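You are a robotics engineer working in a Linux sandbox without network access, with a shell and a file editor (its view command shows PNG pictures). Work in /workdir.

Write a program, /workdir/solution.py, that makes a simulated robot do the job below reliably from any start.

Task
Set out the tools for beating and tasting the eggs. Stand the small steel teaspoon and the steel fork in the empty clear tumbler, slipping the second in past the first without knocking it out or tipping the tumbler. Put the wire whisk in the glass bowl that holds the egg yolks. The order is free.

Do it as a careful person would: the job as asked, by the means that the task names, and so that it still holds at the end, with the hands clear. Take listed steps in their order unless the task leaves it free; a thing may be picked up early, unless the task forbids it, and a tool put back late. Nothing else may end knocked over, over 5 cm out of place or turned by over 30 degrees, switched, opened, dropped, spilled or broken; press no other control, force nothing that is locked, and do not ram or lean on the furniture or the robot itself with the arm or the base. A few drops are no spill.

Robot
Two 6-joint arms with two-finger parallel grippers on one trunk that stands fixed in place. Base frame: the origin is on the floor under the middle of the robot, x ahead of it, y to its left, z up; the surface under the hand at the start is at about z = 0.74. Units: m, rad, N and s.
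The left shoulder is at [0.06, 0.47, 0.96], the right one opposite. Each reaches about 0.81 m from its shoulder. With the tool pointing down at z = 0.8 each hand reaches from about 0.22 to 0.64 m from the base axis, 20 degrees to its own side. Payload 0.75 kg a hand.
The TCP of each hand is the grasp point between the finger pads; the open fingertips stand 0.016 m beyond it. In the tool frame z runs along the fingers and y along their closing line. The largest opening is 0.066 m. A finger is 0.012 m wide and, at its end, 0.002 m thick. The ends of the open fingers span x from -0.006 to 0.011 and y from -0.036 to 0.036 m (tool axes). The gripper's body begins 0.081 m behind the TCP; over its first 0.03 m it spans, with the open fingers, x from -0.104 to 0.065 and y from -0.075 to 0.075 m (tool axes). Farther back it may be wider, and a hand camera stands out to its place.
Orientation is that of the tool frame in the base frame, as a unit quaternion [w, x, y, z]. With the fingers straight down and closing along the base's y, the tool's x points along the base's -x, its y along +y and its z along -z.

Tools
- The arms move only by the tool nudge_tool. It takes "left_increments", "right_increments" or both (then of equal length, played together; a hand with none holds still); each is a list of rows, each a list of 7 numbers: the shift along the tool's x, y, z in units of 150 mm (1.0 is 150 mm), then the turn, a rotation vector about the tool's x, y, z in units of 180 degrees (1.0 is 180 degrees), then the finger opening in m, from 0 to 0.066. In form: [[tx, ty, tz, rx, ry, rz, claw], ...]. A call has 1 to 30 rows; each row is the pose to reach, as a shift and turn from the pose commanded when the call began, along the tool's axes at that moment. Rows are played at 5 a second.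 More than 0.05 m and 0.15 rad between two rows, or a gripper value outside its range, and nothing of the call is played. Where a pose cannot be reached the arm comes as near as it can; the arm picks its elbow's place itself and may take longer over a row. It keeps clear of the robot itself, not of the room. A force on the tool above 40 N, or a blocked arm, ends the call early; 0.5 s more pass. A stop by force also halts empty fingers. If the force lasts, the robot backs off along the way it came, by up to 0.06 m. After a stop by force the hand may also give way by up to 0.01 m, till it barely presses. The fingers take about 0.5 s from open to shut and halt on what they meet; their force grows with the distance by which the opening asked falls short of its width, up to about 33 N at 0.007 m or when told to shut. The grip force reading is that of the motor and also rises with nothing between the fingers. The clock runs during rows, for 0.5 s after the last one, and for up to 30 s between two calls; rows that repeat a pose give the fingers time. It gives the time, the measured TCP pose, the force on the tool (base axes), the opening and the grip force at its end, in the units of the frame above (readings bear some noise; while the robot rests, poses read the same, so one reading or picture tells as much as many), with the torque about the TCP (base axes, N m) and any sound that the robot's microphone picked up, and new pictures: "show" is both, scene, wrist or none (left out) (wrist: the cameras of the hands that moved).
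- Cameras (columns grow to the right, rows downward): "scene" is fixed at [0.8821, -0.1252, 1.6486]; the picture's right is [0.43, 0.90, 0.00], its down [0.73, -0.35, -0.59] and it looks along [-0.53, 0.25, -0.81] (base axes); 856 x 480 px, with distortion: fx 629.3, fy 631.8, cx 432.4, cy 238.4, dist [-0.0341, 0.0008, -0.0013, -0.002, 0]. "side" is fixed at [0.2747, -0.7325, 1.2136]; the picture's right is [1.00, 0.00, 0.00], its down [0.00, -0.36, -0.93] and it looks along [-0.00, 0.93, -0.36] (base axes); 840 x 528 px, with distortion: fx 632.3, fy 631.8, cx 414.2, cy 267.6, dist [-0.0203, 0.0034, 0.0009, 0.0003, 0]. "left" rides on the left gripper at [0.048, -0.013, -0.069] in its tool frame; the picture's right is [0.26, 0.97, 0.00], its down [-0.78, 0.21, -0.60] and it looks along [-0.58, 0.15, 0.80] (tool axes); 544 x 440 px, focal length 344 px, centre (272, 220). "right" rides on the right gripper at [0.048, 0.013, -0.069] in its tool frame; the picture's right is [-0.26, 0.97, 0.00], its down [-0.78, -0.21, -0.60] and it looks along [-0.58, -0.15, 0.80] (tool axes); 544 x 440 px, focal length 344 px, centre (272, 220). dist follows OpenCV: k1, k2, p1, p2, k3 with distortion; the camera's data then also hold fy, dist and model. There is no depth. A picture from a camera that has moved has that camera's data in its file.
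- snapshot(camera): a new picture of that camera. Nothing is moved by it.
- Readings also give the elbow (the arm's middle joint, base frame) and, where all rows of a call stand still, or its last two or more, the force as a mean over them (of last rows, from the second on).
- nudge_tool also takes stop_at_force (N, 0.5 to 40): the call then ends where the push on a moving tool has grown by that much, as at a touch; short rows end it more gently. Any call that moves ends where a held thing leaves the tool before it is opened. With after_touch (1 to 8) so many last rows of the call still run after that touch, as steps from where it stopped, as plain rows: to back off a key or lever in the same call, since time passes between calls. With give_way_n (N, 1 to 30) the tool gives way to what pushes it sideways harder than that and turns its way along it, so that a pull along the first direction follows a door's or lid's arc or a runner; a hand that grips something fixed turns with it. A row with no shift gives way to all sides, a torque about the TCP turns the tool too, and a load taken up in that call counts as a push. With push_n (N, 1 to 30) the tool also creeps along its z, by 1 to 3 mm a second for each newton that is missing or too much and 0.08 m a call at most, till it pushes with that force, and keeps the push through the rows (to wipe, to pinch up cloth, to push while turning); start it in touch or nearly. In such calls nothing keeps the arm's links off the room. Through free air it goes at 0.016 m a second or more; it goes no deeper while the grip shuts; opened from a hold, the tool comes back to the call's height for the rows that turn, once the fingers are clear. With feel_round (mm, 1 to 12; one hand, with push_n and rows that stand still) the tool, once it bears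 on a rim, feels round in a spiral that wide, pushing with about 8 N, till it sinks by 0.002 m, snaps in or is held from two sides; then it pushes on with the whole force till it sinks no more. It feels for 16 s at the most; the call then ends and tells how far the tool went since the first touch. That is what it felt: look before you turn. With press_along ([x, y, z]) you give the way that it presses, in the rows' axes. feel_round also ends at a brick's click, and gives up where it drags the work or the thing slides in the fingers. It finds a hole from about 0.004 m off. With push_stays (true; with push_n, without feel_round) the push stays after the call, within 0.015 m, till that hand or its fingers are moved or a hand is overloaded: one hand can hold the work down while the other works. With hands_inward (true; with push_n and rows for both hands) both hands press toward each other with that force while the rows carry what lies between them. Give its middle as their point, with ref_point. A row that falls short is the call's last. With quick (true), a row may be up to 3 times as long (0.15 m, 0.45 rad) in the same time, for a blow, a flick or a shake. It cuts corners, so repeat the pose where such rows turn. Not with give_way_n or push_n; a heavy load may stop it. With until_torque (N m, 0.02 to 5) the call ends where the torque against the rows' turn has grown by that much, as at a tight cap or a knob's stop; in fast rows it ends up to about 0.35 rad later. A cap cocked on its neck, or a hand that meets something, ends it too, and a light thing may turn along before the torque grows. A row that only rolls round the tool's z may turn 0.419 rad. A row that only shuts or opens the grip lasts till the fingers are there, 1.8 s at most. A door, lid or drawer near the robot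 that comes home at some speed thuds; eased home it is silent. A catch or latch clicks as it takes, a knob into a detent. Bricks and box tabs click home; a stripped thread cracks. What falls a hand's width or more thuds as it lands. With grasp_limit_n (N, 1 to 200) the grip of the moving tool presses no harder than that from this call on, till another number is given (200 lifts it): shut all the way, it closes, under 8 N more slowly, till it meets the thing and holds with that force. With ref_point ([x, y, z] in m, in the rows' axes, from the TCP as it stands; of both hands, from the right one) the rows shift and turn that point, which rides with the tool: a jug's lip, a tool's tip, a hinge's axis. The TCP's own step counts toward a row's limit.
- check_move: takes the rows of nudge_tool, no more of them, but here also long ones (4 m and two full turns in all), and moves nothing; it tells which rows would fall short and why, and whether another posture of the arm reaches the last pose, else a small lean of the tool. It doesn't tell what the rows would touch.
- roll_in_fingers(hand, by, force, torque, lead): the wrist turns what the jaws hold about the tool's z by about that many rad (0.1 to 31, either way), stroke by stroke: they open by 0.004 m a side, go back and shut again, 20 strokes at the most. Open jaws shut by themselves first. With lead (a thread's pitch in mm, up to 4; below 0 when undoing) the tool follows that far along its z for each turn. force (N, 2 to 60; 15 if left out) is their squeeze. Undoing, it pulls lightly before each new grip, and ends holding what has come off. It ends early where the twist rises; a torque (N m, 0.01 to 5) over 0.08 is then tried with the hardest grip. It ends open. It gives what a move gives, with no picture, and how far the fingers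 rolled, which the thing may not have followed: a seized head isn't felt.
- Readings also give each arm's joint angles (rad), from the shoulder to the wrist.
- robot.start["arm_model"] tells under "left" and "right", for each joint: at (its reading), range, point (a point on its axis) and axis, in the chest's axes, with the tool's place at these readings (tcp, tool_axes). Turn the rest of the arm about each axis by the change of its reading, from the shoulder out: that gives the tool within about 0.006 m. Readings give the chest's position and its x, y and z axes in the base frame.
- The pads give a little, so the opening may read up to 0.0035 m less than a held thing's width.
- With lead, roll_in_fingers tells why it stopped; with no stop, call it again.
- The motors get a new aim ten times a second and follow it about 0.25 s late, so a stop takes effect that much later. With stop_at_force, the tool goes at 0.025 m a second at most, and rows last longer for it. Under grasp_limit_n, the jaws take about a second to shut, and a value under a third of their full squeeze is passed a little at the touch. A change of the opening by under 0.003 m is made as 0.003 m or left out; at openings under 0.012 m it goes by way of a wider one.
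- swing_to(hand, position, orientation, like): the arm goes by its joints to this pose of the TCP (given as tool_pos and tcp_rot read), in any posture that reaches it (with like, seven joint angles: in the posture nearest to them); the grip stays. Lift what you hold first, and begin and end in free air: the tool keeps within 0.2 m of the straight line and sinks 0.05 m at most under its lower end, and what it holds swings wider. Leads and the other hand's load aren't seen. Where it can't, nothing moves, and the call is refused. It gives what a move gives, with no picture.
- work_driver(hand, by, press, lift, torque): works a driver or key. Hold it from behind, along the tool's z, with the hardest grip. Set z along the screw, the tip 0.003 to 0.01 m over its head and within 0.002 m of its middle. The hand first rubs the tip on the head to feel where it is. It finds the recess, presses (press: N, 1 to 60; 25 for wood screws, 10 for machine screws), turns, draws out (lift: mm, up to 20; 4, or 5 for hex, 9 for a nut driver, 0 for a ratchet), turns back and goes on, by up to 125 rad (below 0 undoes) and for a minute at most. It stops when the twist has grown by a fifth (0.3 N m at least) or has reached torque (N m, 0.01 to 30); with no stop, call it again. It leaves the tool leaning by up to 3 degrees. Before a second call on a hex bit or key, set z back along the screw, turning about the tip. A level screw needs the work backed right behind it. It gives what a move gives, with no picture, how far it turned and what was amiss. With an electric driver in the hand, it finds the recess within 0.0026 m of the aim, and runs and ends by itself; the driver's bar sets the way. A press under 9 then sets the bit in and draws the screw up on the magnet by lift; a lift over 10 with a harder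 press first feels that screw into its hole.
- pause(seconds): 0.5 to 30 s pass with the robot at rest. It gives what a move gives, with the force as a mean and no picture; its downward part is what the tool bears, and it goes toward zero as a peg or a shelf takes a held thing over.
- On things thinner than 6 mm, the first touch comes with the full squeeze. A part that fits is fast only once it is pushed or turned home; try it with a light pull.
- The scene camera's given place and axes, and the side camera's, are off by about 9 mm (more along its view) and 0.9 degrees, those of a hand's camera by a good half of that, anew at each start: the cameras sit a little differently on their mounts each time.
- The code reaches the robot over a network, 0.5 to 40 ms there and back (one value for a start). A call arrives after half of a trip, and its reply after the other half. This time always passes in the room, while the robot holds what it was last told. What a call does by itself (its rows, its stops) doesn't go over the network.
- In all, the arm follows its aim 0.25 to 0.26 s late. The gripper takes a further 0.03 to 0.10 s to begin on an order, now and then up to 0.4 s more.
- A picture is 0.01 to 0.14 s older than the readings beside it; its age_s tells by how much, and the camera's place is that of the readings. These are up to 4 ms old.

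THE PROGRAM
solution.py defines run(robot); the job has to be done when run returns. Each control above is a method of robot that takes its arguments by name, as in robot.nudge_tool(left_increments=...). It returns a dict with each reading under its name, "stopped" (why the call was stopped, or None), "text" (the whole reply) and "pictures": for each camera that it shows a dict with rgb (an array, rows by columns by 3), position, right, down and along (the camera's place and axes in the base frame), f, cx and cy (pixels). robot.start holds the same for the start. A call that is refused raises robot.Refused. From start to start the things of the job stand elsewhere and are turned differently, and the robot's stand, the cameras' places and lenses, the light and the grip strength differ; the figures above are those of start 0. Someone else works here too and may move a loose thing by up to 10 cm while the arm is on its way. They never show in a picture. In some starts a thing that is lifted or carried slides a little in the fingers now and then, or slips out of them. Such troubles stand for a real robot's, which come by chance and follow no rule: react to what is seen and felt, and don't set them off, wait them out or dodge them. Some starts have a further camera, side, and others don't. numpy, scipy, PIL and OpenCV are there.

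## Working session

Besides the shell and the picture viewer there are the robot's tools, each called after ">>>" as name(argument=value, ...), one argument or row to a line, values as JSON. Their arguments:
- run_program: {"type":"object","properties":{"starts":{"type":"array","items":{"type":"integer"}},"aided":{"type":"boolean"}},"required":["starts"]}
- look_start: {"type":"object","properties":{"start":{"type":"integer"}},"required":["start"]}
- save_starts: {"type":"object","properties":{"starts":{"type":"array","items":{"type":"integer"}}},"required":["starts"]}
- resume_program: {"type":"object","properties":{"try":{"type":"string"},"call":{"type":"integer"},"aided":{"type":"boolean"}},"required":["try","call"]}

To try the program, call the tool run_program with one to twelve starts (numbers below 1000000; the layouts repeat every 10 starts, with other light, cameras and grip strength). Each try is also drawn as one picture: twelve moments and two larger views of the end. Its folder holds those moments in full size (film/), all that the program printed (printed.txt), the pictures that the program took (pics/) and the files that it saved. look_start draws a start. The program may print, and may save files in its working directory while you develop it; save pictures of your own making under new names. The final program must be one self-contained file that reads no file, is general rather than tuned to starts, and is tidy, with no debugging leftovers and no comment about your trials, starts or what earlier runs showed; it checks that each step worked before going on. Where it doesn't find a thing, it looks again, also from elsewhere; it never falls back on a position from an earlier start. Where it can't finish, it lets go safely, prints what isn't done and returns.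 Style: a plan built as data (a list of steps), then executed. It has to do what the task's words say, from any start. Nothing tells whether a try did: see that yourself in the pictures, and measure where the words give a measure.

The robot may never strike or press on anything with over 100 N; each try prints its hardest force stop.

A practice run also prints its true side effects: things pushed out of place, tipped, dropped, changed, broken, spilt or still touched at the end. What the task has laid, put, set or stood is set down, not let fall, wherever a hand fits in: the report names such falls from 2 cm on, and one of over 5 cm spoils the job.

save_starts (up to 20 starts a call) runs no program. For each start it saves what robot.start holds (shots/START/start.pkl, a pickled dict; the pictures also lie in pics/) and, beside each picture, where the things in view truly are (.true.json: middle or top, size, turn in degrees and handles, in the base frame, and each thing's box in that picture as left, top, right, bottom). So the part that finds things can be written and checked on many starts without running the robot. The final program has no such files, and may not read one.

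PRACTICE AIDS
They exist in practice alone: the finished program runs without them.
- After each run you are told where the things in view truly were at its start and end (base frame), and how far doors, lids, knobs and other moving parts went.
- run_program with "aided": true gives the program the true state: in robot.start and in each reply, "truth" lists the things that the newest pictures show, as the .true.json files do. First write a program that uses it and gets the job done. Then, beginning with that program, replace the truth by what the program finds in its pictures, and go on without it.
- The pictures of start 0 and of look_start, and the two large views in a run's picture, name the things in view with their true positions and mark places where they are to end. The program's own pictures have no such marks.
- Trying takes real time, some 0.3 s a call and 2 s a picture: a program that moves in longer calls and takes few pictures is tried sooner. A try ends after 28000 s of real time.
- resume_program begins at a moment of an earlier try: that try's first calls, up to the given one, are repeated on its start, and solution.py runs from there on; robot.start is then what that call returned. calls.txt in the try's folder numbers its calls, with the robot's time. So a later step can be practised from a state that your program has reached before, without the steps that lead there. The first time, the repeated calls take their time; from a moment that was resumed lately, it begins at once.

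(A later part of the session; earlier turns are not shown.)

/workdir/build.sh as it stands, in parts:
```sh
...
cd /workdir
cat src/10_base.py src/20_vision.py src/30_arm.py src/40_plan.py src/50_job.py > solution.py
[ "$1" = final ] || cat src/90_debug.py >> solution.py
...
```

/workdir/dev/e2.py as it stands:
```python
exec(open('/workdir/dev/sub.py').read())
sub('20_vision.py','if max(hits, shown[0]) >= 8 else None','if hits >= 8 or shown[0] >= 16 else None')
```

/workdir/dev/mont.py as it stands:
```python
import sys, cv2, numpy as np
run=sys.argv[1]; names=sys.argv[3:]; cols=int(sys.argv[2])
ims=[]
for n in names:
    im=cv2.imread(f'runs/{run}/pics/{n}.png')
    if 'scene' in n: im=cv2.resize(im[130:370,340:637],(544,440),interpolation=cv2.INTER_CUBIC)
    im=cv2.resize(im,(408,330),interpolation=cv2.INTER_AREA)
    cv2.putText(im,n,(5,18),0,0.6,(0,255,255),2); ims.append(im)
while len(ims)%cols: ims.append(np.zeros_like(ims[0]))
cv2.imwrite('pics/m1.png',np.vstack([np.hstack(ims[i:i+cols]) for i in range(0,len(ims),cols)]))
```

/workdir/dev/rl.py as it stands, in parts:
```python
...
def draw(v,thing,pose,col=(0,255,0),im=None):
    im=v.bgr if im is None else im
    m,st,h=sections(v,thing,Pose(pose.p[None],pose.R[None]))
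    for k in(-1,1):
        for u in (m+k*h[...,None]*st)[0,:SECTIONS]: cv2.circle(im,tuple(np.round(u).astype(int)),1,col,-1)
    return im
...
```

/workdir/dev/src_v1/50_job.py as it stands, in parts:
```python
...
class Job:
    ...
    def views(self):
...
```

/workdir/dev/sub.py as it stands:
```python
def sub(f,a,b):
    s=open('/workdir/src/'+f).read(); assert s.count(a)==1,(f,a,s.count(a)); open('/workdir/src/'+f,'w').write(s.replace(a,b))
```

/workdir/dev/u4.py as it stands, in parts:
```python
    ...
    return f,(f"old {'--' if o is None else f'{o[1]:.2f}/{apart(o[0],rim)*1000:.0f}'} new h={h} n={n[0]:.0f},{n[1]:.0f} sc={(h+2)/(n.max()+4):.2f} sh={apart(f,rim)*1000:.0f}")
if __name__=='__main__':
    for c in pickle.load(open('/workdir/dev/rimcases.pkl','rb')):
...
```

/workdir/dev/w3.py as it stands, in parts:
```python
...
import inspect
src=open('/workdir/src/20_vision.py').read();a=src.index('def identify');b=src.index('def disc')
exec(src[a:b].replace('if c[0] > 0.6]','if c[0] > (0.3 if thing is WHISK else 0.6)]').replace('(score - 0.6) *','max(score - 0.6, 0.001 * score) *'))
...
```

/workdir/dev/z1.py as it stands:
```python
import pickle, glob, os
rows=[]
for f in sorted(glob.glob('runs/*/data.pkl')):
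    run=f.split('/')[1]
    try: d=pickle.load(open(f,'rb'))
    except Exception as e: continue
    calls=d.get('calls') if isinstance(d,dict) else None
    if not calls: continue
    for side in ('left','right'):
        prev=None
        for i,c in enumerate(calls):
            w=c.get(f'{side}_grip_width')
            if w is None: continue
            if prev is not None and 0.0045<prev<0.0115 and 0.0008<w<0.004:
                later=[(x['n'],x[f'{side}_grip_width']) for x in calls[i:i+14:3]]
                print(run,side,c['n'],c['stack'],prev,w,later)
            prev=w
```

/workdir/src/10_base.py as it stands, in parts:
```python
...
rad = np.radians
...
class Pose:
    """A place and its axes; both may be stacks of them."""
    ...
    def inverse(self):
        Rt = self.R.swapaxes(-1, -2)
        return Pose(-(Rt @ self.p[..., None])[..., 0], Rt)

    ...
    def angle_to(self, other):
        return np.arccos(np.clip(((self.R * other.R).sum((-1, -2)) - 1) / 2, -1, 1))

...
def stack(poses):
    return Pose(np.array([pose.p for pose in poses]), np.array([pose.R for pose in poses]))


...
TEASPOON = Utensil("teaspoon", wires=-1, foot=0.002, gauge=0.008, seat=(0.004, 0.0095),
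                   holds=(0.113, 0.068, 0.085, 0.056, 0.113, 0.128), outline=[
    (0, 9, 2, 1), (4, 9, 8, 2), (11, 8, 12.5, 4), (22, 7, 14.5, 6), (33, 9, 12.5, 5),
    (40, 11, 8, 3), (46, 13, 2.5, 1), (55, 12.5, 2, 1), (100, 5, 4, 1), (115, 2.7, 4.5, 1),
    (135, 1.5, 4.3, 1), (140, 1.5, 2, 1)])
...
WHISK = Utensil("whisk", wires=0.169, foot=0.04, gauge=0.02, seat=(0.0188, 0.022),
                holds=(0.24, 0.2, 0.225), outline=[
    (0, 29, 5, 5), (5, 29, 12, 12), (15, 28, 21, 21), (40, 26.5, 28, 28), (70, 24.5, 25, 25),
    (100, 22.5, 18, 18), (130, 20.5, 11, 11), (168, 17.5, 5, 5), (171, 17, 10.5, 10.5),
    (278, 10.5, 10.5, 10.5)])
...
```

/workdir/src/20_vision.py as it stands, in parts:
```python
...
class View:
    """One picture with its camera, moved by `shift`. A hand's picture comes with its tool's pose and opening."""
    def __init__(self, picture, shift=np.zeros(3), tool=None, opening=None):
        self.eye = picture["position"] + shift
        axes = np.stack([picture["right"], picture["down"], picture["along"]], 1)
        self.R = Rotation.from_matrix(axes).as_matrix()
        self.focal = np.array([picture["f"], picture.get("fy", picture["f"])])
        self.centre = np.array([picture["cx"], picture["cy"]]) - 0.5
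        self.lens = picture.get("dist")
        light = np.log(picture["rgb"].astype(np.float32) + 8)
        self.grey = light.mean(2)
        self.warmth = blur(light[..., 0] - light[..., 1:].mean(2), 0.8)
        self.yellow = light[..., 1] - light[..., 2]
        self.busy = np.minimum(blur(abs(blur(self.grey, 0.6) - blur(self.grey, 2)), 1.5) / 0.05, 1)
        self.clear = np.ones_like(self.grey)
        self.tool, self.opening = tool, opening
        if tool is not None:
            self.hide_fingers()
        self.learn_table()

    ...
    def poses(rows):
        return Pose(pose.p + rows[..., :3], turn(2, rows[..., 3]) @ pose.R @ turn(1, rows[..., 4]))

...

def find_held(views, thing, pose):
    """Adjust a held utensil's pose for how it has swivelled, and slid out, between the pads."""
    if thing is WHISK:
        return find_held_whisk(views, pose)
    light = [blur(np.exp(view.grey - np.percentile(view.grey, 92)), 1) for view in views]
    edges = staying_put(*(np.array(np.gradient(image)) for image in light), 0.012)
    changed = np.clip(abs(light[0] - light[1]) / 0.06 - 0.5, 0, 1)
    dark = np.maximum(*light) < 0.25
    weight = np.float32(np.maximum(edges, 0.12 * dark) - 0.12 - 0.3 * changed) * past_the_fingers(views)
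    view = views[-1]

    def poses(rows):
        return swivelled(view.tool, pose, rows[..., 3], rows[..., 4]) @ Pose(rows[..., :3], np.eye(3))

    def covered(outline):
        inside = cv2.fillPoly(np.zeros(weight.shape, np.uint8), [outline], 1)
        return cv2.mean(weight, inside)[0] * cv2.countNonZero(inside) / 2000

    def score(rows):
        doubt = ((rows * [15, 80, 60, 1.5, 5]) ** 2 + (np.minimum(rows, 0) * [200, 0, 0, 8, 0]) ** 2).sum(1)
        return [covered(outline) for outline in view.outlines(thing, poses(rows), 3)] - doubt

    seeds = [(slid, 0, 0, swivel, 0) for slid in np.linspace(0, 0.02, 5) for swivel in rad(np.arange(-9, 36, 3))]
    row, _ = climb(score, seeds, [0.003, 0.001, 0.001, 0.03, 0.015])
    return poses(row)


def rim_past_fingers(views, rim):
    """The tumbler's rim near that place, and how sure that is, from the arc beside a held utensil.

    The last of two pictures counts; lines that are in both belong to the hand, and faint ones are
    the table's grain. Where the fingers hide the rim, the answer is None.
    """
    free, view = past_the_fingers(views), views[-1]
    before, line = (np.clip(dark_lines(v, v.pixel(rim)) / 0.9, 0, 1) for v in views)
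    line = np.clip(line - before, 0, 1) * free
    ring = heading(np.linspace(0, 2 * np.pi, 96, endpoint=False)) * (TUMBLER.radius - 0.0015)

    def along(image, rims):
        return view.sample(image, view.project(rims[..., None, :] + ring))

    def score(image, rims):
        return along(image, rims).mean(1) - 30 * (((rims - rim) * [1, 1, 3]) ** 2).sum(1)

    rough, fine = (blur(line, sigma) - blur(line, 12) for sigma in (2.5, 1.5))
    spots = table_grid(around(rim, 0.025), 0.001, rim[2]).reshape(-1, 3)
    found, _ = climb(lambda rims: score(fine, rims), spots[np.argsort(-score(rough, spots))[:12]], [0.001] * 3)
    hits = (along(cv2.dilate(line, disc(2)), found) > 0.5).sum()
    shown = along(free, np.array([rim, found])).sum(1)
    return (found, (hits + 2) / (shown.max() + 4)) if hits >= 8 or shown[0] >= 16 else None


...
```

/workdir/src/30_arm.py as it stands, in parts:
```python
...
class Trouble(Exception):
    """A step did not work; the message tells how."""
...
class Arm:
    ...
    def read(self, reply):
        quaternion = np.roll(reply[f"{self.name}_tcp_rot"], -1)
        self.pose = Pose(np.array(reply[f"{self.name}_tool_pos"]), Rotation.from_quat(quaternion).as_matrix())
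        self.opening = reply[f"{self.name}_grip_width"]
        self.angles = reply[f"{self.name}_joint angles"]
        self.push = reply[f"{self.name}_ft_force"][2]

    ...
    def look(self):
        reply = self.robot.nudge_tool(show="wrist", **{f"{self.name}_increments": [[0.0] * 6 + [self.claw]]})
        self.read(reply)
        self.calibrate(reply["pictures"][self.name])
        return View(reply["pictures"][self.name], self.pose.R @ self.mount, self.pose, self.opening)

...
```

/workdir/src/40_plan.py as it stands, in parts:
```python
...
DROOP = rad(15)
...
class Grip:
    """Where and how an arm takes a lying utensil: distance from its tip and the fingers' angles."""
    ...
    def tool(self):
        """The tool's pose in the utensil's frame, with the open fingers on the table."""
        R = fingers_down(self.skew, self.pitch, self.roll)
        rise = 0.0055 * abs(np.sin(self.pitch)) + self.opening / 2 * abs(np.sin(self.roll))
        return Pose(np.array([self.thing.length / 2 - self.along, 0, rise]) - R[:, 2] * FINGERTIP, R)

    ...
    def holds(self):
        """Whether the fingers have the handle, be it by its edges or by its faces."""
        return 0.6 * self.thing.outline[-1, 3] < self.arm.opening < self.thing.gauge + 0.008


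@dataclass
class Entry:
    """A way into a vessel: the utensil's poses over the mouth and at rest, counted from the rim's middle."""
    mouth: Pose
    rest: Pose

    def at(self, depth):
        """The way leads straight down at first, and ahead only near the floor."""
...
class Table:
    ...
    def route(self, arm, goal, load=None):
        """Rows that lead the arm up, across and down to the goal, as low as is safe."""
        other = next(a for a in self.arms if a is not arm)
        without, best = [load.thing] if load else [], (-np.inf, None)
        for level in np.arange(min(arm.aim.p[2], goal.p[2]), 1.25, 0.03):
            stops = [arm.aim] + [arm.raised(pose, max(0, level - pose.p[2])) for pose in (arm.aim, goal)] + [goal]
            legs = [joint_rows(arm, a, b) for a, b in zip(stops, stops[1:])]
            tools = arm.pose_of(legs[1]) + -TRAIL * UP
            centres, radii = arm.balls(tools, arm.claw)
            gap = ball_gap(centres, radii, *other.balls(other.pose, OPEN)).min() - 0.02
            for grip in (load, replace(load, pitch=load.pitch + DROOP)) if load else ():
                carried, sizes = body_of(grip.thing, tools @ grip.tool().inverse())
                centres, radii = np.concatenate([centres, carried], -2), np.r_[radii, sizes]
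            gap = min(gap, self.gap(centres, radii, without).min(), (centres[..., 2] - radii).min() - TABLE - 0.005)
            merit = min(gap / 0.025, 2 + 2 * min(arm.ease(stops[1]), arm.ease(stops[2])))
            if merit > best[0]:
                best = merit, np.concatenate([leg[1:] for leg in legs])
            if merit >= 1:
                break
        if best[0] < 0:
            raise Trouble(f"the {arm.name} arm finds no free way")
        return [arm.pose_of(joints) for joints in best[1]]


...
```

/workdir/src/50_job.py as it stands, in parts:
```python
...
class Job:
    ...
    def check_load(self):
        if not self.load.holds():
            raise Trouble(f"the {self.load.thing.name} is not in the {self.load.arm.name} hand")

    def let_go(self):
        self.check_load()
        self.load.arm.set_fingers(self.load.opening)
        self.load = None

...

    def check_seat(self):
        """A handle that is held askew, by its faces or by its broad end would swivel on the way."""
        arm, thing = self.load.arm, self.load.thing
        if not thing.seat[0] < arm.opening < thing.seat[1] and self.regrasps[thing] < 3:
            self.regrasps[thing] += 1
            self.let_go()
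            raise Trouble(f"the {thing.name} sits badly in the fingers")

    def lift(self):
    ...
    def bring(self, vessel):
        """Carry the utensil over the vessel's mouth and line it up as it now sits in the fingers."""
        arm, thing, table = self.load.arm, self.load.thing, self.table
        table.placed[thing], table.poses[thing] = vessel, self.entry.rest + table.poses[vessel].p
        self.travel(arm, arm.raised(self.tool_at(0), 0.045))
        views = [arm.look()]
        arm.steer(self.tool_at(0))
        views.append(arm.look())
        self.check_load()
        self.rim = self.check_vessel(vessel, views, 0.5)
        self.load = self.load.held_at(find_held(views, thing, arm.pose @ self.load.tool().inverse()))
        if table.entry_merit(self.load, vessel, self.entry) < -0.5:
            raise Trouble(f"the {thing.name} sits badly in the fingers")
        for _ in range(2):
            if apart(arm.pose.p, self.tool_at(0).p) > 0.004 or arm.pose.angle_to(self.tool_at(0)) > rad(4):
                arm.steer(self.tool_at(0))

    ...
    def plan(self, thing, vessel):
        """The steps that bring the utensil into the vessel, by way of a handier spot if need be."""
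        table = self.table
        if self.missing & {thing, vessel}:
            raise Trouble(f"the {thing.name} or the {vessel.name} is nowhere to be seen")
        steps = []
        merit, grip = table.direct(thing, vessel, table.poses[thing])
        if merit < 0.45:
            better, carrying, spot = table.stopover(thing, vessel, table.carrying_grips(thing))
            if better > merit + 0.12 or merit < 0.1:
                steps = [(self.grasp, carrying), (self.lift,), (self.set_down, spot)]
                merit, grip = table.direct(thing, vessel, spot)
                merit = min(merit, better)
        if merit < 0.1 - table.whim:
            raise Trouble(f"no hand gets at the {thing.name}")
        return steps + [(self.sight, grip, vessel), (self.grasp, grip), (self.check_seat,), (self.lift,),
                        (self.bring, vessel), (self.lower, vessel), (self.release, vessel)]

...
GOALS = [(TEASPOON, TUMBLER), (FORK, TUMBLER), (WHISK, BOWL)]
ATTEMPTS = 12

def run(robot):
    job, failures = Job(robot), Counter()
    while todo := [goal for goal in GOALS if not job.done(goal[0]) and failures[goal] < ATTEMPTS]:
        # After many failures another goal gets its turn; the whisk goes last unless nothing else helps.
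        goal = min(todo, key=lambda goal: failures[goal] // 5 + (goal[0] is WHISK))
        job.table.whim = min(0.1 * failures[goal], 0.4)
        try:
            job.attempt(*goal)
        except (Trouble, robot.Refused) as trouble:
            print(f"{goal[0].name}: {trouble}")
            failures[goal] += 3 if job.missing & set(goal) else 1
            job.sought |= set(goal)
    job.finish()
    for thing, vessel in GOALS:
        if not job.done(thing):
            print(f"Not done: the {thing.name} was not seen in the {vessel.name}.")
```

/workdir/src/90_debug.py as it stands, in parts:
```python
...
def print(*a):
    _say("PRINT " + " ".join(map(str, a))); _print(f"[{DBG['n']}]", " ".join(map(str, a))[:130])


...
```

```bash
cd /workdir && sed -i "s/x\[f'{side}_grip_width'\]/x.get(f'{side}_grip_width')/" dev/z1.py && python3 dev/z1.py | cut -c1-220 | tail -40; sed -n 1,400p runs/032_start118/trace.txt | cut -c1-210 | grep -v "steer\|find_vessel" | tail -70
```

```text
019_start8 right 98 ['attempt', 'lower'] 0.007 0.0014 [(98, 0.0014), (101, 0.066), (104, 0.066), (107, 0.066), (110, 0.066)]
020_start22 right 90 ['attempt', 'pick'] 0.0076 0.0015 [(90, 0.0015), (93, 0.001), (96, 0.001), (99, 0.001), (102, 0.001)]
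021_start32 right 119 ['attempt', 'lower'] 0.007 0.0014 [(119, 0.0014), (122, 0.0661), (125, None), (128, 0.0661), (131, 0.0661)]
024_start29 right 80 ['attempt'] 0.0077 0.0018 [(80, 0.0018), (83, 0.0018), (86, 0.0018), (89, 0.0018), (92, 0.0018)]
024_start38 right 73 ['attempt'] 0.0047 0.0022 [(73, 0.0022), (76, 0.0018), (79, 0.0018), (82, 0.0018), (85, 0.0022)]
025_start40 right 129 ['attempt', 'lower'] 0.007 0.0013 [(129, 0.0013), (132, 0.0659), (135, None), (138, 0.0659), (141, 0.0659)]
025_start44 left 60 ['attempt', 'set_down', 'travel'] 0.0046 0.0019 [(60, 0.0019), (63, 0.0019), (66, 0.0019), (69, 0.0019), (72, 0.0019)]
025_start46 right 47 ['attempt', 'set_down'] 0.005 0.0018 [(47, 0.0018), (50, 0.0018), (53, 0.0658), (56, 0.0658), (59, 0.0658)]
025_start47 left 143 ['attempt', 'bring', 'travel'] 0.006 0.0015 [(143, 0.0015), (146, 0.0015), (149, 0.0015), (152, None), (155, 0.0015)]
026_start47 right 70 ['attempt'] 0.0051 0.0018 [(70, 0.0018), (73, 0.0018), (76, 0.0018), (79, 0.0018), (82, 0.0018)]
026_start56 right 117 ['attempt', 'lower'] 0.007 0.0014 [(117, 0.0014), (120, 0.0661), (123, 0.0661), (126, 0.0661), (129, 0.0661)]
027_start58 right 99 ['attempt', 'lower'] 0.007 0.0013 [(99, 0.0013), (102, 0.066), (105, 0.066), (108, 0.066), (111, 0.066)]
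027_start62 right 45 ['attempt', 'set_down'] 0.0048 0.0017 [(45, 0.0017), (48, 0.0017), (51, 0.0658), (54, 0.0658), (57, 0.0658)]
027_start62 right 126 ['attempt'] 0.0076 0.0014 [(126, 0.0014), (129, 0.033), (132, None), (135, 0.033), (138, 0.0661)]
027_start68 right 476 ['attempt', 'set_down', 'travel'] 0.0073 0.0017 [(476, 0.0017), (479, 0.0017), (482, 0.0017), (485, 0.0017), (488, 0.0017)]
027_start68 right 562 ['attempt', 'bring', 'travel'] 0.0073 0.0017 [(562, 0.0017), (565, 0.0017), (568, 0.0017), (571, None), (574, 0.0017)]
[35 870s] PRINT teaspoon: the right arm was stopped: stopped in row 5 (right hand): the held thing left the tool; the commanded pose is now the measured one
[35 870s] attempt(teaspoon, tumbler)
[36 872s]  right.set_fingers p=[0.317 0.006 0.804] lag=[ 0. -0. -0.] w=0.033 F=[1.8, 1.4, 1.0] (0.033)
[37 872s]  right.fix_aim p=[0.315 0.003 0.803] lag=[-2. -3. -1.] w=0.033 F=[-1.5, -0.5, 0.3] ()
[37 872s]  survey()
[37 872s]   travel(right, <[ 0.16 -0.62  1.08] yaw120 sl-0>)
[40 880s]   identify((teaspoon, whisk), [ 0.18 -0.6   0.75  0.5 ]) -> {whisk:(0.566, <[ 0.481 -0.33   0.74 ] yaw88 sl0>)} [1.8s]
[40 880s]   look_at(<[0.33  0.064 0.74 ] yaw79 sl0>)
[40 880s]    travel(right, <[ 0.296 -0.104  0.986] yaw-101 sl-0>)
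[42 889s]    mount_error() -> ([-0.001  0.001 -0.005], 0.653) [0.0s]
[42 889s]    find_leaning(fork, tumbler, [0.413 0.048 0.829], -2.982) -> (0.824, <[0.44  0.045 0.829] yaw-163 sl-49>) [0.5s]
[42 889s]    identify((teaspoon, whisk), [ 0.18 -0.6   0.75  0.5 ]) -> {teaspoon:(0.919, <[0.299 0.051 0.745] yaw96 sl0>), whisk:(0.510, <[ 0.202 -0.054  0.738] yaw126 sl0>)} [1.6s]
[42 889s]   look_at -> {tumbler:(0.979, <[0.425 0.059 0.832] yaw90 sl0>), teaspoon:(0.919, <[0.31  0.062 0.748] yaw96 sl0>), whisk:(0.510, <[ 0.202 -0.054  0.738] yaw126 sl0>)}
[42 889s]  direct(teaspoon, tumbler, <[0.31  0.062 0.74 ] yaw96 sl0>) -> (0.858, G(right teaspoon s=0.113 a=12 r=0 k=-10)) [0.1s]
[42 889s]  sight(G(right teaspoon s=0.113 a=12 r=0 k=-10), tumbler)
[42 889s]   best_entry -> (0.861, E(az-80))
[42 889s]   travel(right, <[0.426 0.022 0.962] yaw100 sl61>)
[46 900s]   mount_error() -> ([-0.001 -0.001 -0.005], 0.769) [0.0s]
[46 900s]   align tumbler None offset [-5. 15.  0.]
[46 900s]   find_leaning(fork, tumbler, [0.428 0.049 0.842], -2.847) -> (0.676, <[0.456 0.045 0.843] yaw-169 sl-51>) [0.5s]
[46 900s]  grasp(G(right teaspoon s=0.113 a=12 r=0 k=-10))
[46 900s]   travel(right, <[ 0.323 -0.044  0.867] yaw-94 sl-12>)
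[49 907s]   mount_error() -> ([-0.001  0.001 -0.006], 0.791) [0.0s]
[49 907s]   identify((teaspoon, whisk), [ 0.143 -0.119  0.483  0.221]) -> {teaspoon:(0.862, <[0.311 0.048 0.739] yaw95 sl0>), whisk:(0.507, <[0.451 0.179 0.739] yaw51 sl0>)} [1.4s]
[49 907s]   align teaspoon None offset [-5. 15.  0.]
[53 912s]   mount_error() -> ([-0.001  0.001 -0.006], 0.799) [0.0s]
[53 912s]   refit(teaspoon, <[0.311 0.048 0.739] yaw95 sl0>) -> (0.933, <[0.316 0.043 0.739] yaw94 sl-1>) [0.1s]
[57 916s]   refit(teaspoon, <[0.316 0.043 0.739] yaw94 sl-1>) -> (0.946, <[0.315 0.041 0.739] yaw94 sl-0>) [0.1s]
[68 924s]   right.touch_down p=[ 0.318 -0.005  0.759] lag=[-3. -2.  4.] w=0.0336 F=[-6.9, -7.9, 7.6] (0.757, 0.016)
[69 924s]   refit(teaspoon, <[0.315 0.041 0.739] yaw94 sl-0>) -> (0.927, <[0.317 0.04  0.737] yaw94 sl-2>) [0.1s]
[69 924s]   held_at(G(right teaspoon s=0.113 a=12 r=0 k=-10), <[0.317 0.04  0.737] yaw94 s) -> G(right teaspoon s=0.113 a=14 r=0 k=0) [0.0s]
[70 926s]      TRUE teaspoon [0.312, 0.043, 0.747] yaw 90.0 tilt 4 slope 0
[70 926s]   right.set_fingers p=[ 0.317 -0.005  0.758] lag=[-4. -1.  3.] w=0.0077 F=[-7.8, -12.2, 5.3] (0.000, 0.000)
[71 927s]     TRUE teaspoon [0.313, 0.034, 0.792] yaw 90.0 tilt 3 slope 0
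[71 927s]  bring(tumbler)
[71 927s]   travel(right, <[0.417 0.061 1.024] yaw100 sl59>)
[72 933s]       TRUE teaspoon [0.408, 0.059, 0.963] yaw -54.0 tilt 64 slope 62
[73 934s]       TRUE teaspoon [0.41, 0.06, 0.968] yaw -67.0 tilt 66 slope 65
[75 936s]      TRUE teaspoon [0.412, 0.066, 0.932] yaw -64.0 tilt 68 slope 67
[76 936s]   rim_past_fingers((V, V), [0.428 0.049 0.842]) -> ([0.416 0.053 0.842], 0.705) [0.1s]
[76 936s]   held_at(G(right teaspoon s=0.113 a=14 r=0 k=0), <[0.419 0.069 0.936] yaw-80 sl) -> G(right teaspoon s=0.112 a=13 r=0 k=0) [0.0s]
[77 938s]      TRUE teaspoon [0.402, 0.066, 0.911] yaw -68.0 tilt 67 slope 67
[77 938s]  lower(tumbler)
[79 939s]      TRUE teaspoon [0.4, 0.068, 0.905] yaw -65.0 tilt 68 slope 67
[80 940s]      TRUE teaspoon [0.398, 0.069, 0.896] yaw -61.0 tilt 69 slope 66
[81 941s]   rim_past_fingers((V, V), [0.416 0.053 0.842]) -> ([0.421 0.049 0.839], 0.844) [0.1s]
[82 943s]      TRUE teaspoon [0.396, 0.068, 0.863] yaw -64.0 tilt 68 slope 65
[83 944s]      TRUE teaspoon [0.395, 0.068, 0.843] yaw -67.0 tilt 68 slope 66
[84 945s]      TRUE teaspoon [0.398, 0.07, 0.832] yaw -63.0 tilt 68 slope 67
[85 946s]      TRUE teaspoon [0.394, 0.068, 0.824] yaw -65.0 tilt 68 slope 66
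[85 946s]  release(tumbler)
[86 947s]      TRUE teaspoon [0.428, 0.06, 0.809] yaw -138.0 tilt 52 slope 51
[86 947s]   right.set_fingers p=[0.406 0.066 0.874] lag=[-0. -2.  5.] w=0.0326 F=[2.8, 1.7, 5.1] (0.033)
[88 950s]   right.set_fingers p=[0.412 0.017 0.91 ] lag=[ -3.   1. -19.] w=0.0656 F=[14.1, 13.7, -6.4] (0.066)
[89 951s]   mount_error() -> ([-0.001 -0.    -0.006], 0.757) [0.0s]
[89 951s]   find_leaning(teaspoon, tumbler, [0.43  0.046 0.84 ], -1.396) -> (0.474, <[0.447 0.059 0.81 ] yaw-152 sl-57>) [0.5s]
[89 951s]   find_leaning(fork, tumbler, [0.43  0.046 0.84 ], -2.944) -> (0.672, <[0.467 0.066 0.839] yaw-160 sl-67>) [0.4s]
[89 951s] PRINT teaspoon: it is not clear what the tumbler holds
[89 951s] attempt(teaspoon, tumbler)
[89 951s]  survey()
[89 951s]   travel(right, <[ 0.16 -0.62  1.08] yaw120 sl-0>)
[92 960s]   identify((teaspoon, whisk), [ 0.18 -0.6   0.75  0.5 ]) -> {whisk:(0.600, <[ 0.482 -0.339  0.736] yaw89 sl0>)} [1.9s]
[92 960s]   look_at(<[0.42  0.066 0.814] yaw-80 sl-73>)
[92 960s]    travel(left, <[0.39  0.235 1.06 ] yaw100 sl-0>)
[94 968s]    mount_error() -> ([-0.006  0.     0.003], 0.799) [0.0s]
[94 968s]    find_leaning(teaspoon, tumbler, [0.41  0.036 0.841], -1.396) -> (0.832, <[0.398 0.05  0.815] yaw-75 sl-57>) [0.5s]
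[94 968s]    find_leaning(fork, tumbler, [0.41  0.036 0.841], -2.798) -> (0.584, <[0.434 0.04  0.845] yaw-143 sl-51>) [0.4s]
[94 968s]    identify((whisk), [ 0.18 -0.6   0.75  0.5 ]) -> {whisk:(0.595, <[ 0.466 -0.452  0.738] yaw92 sl0>)} [0.8s]
[94 968s]   look_at -> {tumbler:(0.958, <[0.429 0.049 0.832] yaw90 sl0>), whisk:(0.595, <[ 0.466 -0.452  0.738] yaw92 sl0>)}
[94 968s] travel(left, <[0.16 0.62 1.08] yaw-120 sl-0>)
```

```bash
cd /workdir && rm -f pics/m1.png && python3 dev/mont.py 031_start118 4 093_right 100_right 102_right 105_right 108_right 117_right 121_scene 125_left && cat dev/h3.py | head -60; cat dev/rl.py | head -60
```

```text
exec(open('/workdir/dev/rl.py').read())
ims=[];lab=[]
for r in sys.argv[2:]:
    SS=shots(r);END=SS[-1]['truth']
    for s in SS:
        if s['cam']=='scene' or s['load'] or not s['stack'] or s['stack'][-1] not in('deliver','sight','confirm'): continue
        v=view(s);T=s['truth']
        ves=TUMBLER if apart(v.tool.p,s['rims']['tumbler'])<0.1 else BOWL
        if ves.name[:4] not in sys.argv[1]: continue
        rim,sc=find_vessel(v,ves,around(s['rims'][ves.name],0.06));out=f"{r[4:]} {s['n']} rim {sc:.2f}"
        if ves is TUMBLER and T['teaspoon']['tilt']<15: continue
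        for th,col in(((FORK,(0,255,255)),(TEASPOON,(0,255,0))) if ves is TUMBLER else ((WHISK,(0,255,0)),)):
            t=T[th.name];inside=t['tilt']>15;t0=time.time()
            sc,P=find_leaning(v,th,ves,rim,rad(END[th.name]['yaw']+8))
            out+=f" | {th.name[:4]} {'IN ' if inside else 'out'} {sc:.2f} yaw {np.degrees(bearing(P.R[:,0])):.0f} tilt {-np.degrees(np.arcsin(P.R[2,0])):.0f}"+(f" ({t['yaw']:.0f} {t['tilt']})" if inside else '')
            if inside: draw(v,th,P,col);v.hide(th,P,0.003)
        print(out,f'{time.time()-t0:.1f}s')
import sys,time,pickle,types,glob,os;sys.path.insert(0,'/workdir/dev')
exec(''.join(open('/workdir/src/'+f).read() for f in('10_base.py','20_vision.py','30_arm.py','40_plan.py')))
np.set_printoptions(precision=3,suppress=True,linewidth=170)
TH={t.name:t for t in(TEASPOON,FORK,WHISK)}
def rundir(r): return glob.glob(f'/workdir/runs/{r}*')[0]
def shots(r):
    d=rundir(r);S=pickle.load(open(d+'/data.pkl','rb'))['shots']
    for cam in('left','right','scene','side'):
        F=sorted(glob.glob(f'{d}/pics/*_{cam}.png'),key=lambda f:int(os.path.basename(f).split('_')[0]));C=[s for s in S if s['cam']==cam]
        if len(F)!=len(C): print('mismatch',d,cam,len(F),len(C))
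        for s,f in zip(C,F): s['file']=f;s['run']=os.path.basename(d)
        M=[s['mount'] for s in C if s['mount'] is not None]
        for s in C:
            if s['mount'] is None: s['mount']=M[-1] if M else np.zeros(3)
    return S
def shot(r,n,cam=None): return min((s for s in shots(r) if cam is None or s['cam']==cam),key=lambda s:abs(s['n']-n-0.1))
def view(s):
    pic=dict(s['pic'],rgb=cv2.imread(s['file'])[...,::-1].copy())
    if s['p'] is None: v=View(pic)
    else:
        T=Pose(np.array(s['p']),Rotation.from_quat(np.roll(s['q'],-1)).as_matrix());v=View(pic,T.R@s['mount'],T,s['w'])
    v.bgr=pic['rgb'][...,::-1].copy();return v
def draw(v,thing,pose,col=(0,255,0),im=None):
    im=v.bgr if im is None else im
    m,st,h=sections(v,thing,Pose(pose.p[None],pose.R[None]))
    for k in(-1,1):
        for u in (m+k*h[...,None]*st)[0,:SECTIONS]: cv2.circle(im,tuple(np.round(u).astype(int)),1,col,-1)
    return im
def ring(v,rim,r,col=(255,0,255)):
    for u in v.project(rim+CIRCLE*r): cv2.circle(v.bgr,tuple(np.round(u).astype(int)),1,col,-1)
def tile(out,ims,cols=4,sc=0.7,labels=None):
    ims=[cv2.resize(i,None,fx=sc,fy=sc,interpolation=cv2.INTER_AREA if sc<1 else cv2.INTER_CUBIC) for i in ims]
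    h=max(i.shape[0] for i in ims);w=max(i.shape[1] for i in ims);W=np.zeros((-(-len(ims)//cols)*h,cols*w,3),np.uint8)
    for k,i in enumerate(ims):
        if labels: cv2.putText(i,str(labels[k]),(3,12),0,0.42,(0,255,255),1)
        W[k//cols*h:k//cols*h+i.shape[0],k%cols*w:k%cols*w+i.shape[1]]=i
    cv2.imwrite(f'/workdir/pics/{out}.png',W)
def true_lying(s,name):
    t=s['truth'][name];return lying(np.r_[t['centre'][:2],TABLE,rad(t['yaw'])])
```

View /workdir/pics/m1.png

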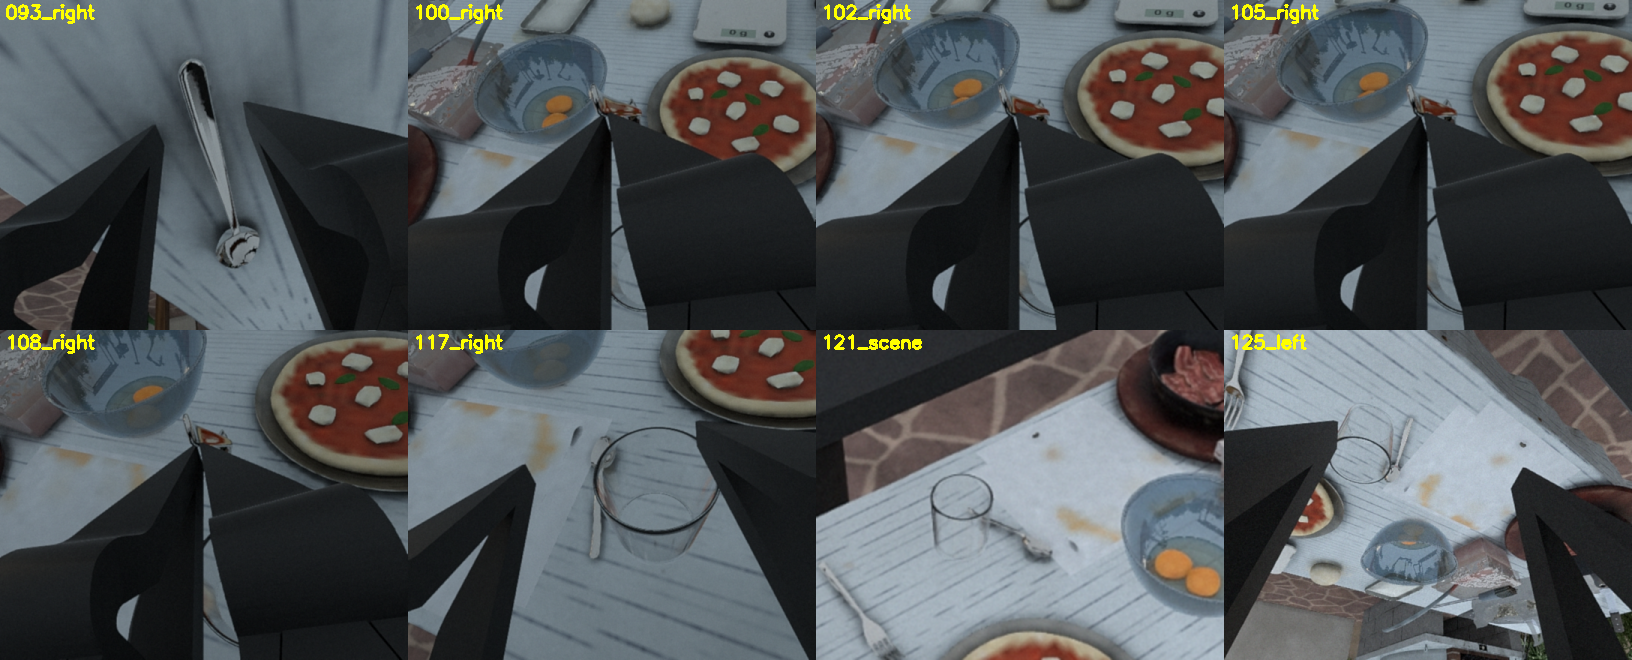

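```bash
cd /workdir && cat runs/031_start118/pics/102_right.json; cat > dev/z2.py <<'EOF'
exec(open('/workdir/dev/rl.py').read())
import json
def load(run,name,w):
    j=json.load(open(f'/workdir/runs/{run}/pics/{name}.json')); 
    pic={k:(np.array(v) if isinstance(v,list) else v) for k,v in j.items()}
    pic['rgb']=cv2.imread(f'/workdir/runs/{run}/pics/{name}.png')[...,::-1].copy()
    s=1 if 'right' in name else -1
    A=Rotation.from_matrix(np.array([[-0.26*s,0.97,0],[-0.78,-0.21*s,-0.6],[-0.58,-0.15*s,0.8]]).T).as_matrix()
    C=Rotation.from_matrix(np.stack([pic['right'],pic['down'],pic['along']],1)).as_matrix()
    R=C@A.T; T=Pose(pic['position']-R@[0.048,0.013*s,-0.069],R)
    v=View(pic,R@np.array([-0.001,0.001,-0.006]),T,w); v.bgr=pic['rgb'][...,::-1].copy(); return v
src=open('/workdir/src/20_vision.py').read()
a=src.index('def find_held(views'); b=src.index('def rim_past_fingers')
exec(src[a:b].replace('def find_held(','def find_held2(').replace('np.arange(-9, 36, 3)','np.arange(-9, 72, 3)').replace('    return poses(row)','    print(row,_)\n    return poses(row)'))
if __name__=='__main__':
    V=[load('031_start118',n,0.002) for n in('100_right','102_right')]
    g=Grip(None,TEASPOON,0.113,rad(13))
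    P0=V[-1].tool@g.tool().inverse()
    for fn,col in((find_held,(0,0,255)),(find_held2,(0,255,0))):
        P=fn(V,TEASPOON,P0); draw(V[-1],TEASPOON,P,col); print(np.degrees(P.angle_to(P0)))
    cv2.imwrite('/workdir/pics/z2.png',V[-1].bgr)
EOF
python3 dev/z2.py
```

```text
{"position": [0.398, 0.0164, 1.0221], "right": [0.2353, -0.9434, -0.2337], "down": [-0.8811, -0.1054, -0.4611], "along": [0.4104, 0.3144, -0.856], "f": 344.3, "cx": 272.0, "cy": 220.0, "age_s": 0.028}0.46959985060454856
[ 0.004  0.002 -0.     0.004  0.004] 0.28626354952919514
0.31518753035289737
```

```bash
cd /workdir && cp -r src dev/src_v2 && python3 - <<'EOF'
exec(open('/workdir/dev/sub.py').read())
sub('40_plan.py','''        return 0.6 * self.thing.outline[-1, 3] < self.arm.opening < self.thing.gauge + 0.008
''','''        return 0.6 * self.thing.outline[-1, 3] < self.arm.opening < self.thing.gauge + 0.008

    def by_faces(self):
        """Whether a flat handle has tipped over between the pads, which leaves it free to swivel."""
        return self.arm.opening < self.thing.gauge / 2

    def drooped(self):
        """The grips that this one may turn into on the way."""
        return [replace(self, pitch=self.pitch + DROOP * part) for part in range(5 if self.by_faces() else 2)]
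''')
sub('40_plan.py','''            for grip in (load, replace(load, pitch=load.pitch + DROOP)) if load else ():
''','''            for grip in load.drooped() if load else ():
''')
sub('50_job.py','''    def check_seat(self):
        """A handle that is held askew, by its faces or by its broad end would swivel on the way."""
        arm, thing = self.load.arm, self.load.thing
        if not thing.seat[0] < arm.opening < thing.seat[1] and self.regrasps[thing] < 3:
            self.regrasps[thing] += 1
            self.let_go()
            raise Trouble(f"the {thing.name} sits badly in the fingers")
''','''    def may_regrasp(self, thing):
        self.regrasps[thing] += 1
        return self.regrasps[thing] <= 4

    def check_seat(self):
        """A handle that is held askew, by its faces or by its broad end would swivel on the way."""
        arm, thing = self.load.arm, self.load.thing
        if not thing.seat[0] < arm.opening < thing.seat[1] and self.may_regrasp(thing):
            self.let_go()
            raise Trouble(f"the {thing.name} sits badly in the fingers")

    def check_not_tipped(self):
        self.check_load()
        if self.load.by_faces() and self.may_regrasp(self.load.thing):
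            raise Trouble(f"the {self.load.thing.name} has tipped over in the fingers")
''')
sub('50_job.py','''        views.append(arm.look())
        self.check_load()
''','''        views.append(arm.look())
        self.check_not_tipped()
''')
sub('50_job.py','''(self.check_seat,), (self.lift,),
                        (self.bring, vessel), (self.lower, vessel), (self.release, vessel)]''','''(self.check_seat,), (self.lift,),
                        (self.check_not_tipped,), (self.bring, vessel), (self.lower, vessel), (self.release, vessel)]''')
sub('50_job.py','ATTEMPTS = 12','ATTEMPTS = 20')
sub('50_job.py','failures[goal] // 5 + (goal[0] is WHISK))','failures[goal] // 5 + 2 * (goal[0] is WHISK))')
sub('50_job.py','failures[goal] += 3 if job.missing','failures[goal] += 5 if job.missing')
EOF
./build.sh && awk 'length > 120' src/[1-5]*; grep -n "snapshot\|nudge" runs/031_start118/calls.txt | sed -n 60,90p
```

```text
1635 solution.py
62:62 113.1 s nudge_tool
63:63 114.0 s nudge_tool
64:64 114.9 s nudge_tool
65:65 115.7 s nudge_tool
66:66 116.7 s nudge_tool
67:67 117.5 s nudge_tool
68:68 118.2 s nudge_tool
69:69 118.9 s nudge_tool
70:70 119.6 s nudge_tool
71:71 120.4 s nudge_tool
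72:72 121.1 s nudge_tool
73:73 121.8 s nudge_tool
74:74 122.5 s nudge_tool
75:75 123.3 s nudge_tool
76:76 124.7 s nudge_tool
77:77 126.3 s nudge_tool
78:78 132.6 s nudge_tool
79:79 137.2 s nudge_tool
80:80 137.9 s nudge_tool
81:81 139.2 s nudge_tool
82:82 140.0 s nudge_tool
83:83 141.1 s nudge_tool
84:84 141.8 s nudge_tool
85:85 142.8 s nudge_tool
86:86 144.1 s nudge_tool
87:87 144.8 s nudge_tool
88:88 146.0 s nudge_tool
89:89 147.2 s nudge_tool
90:90 148.1 s nudge_tool
91:91 148.8 s nudge_tool
92:92 150.1 s nudge_tool
```

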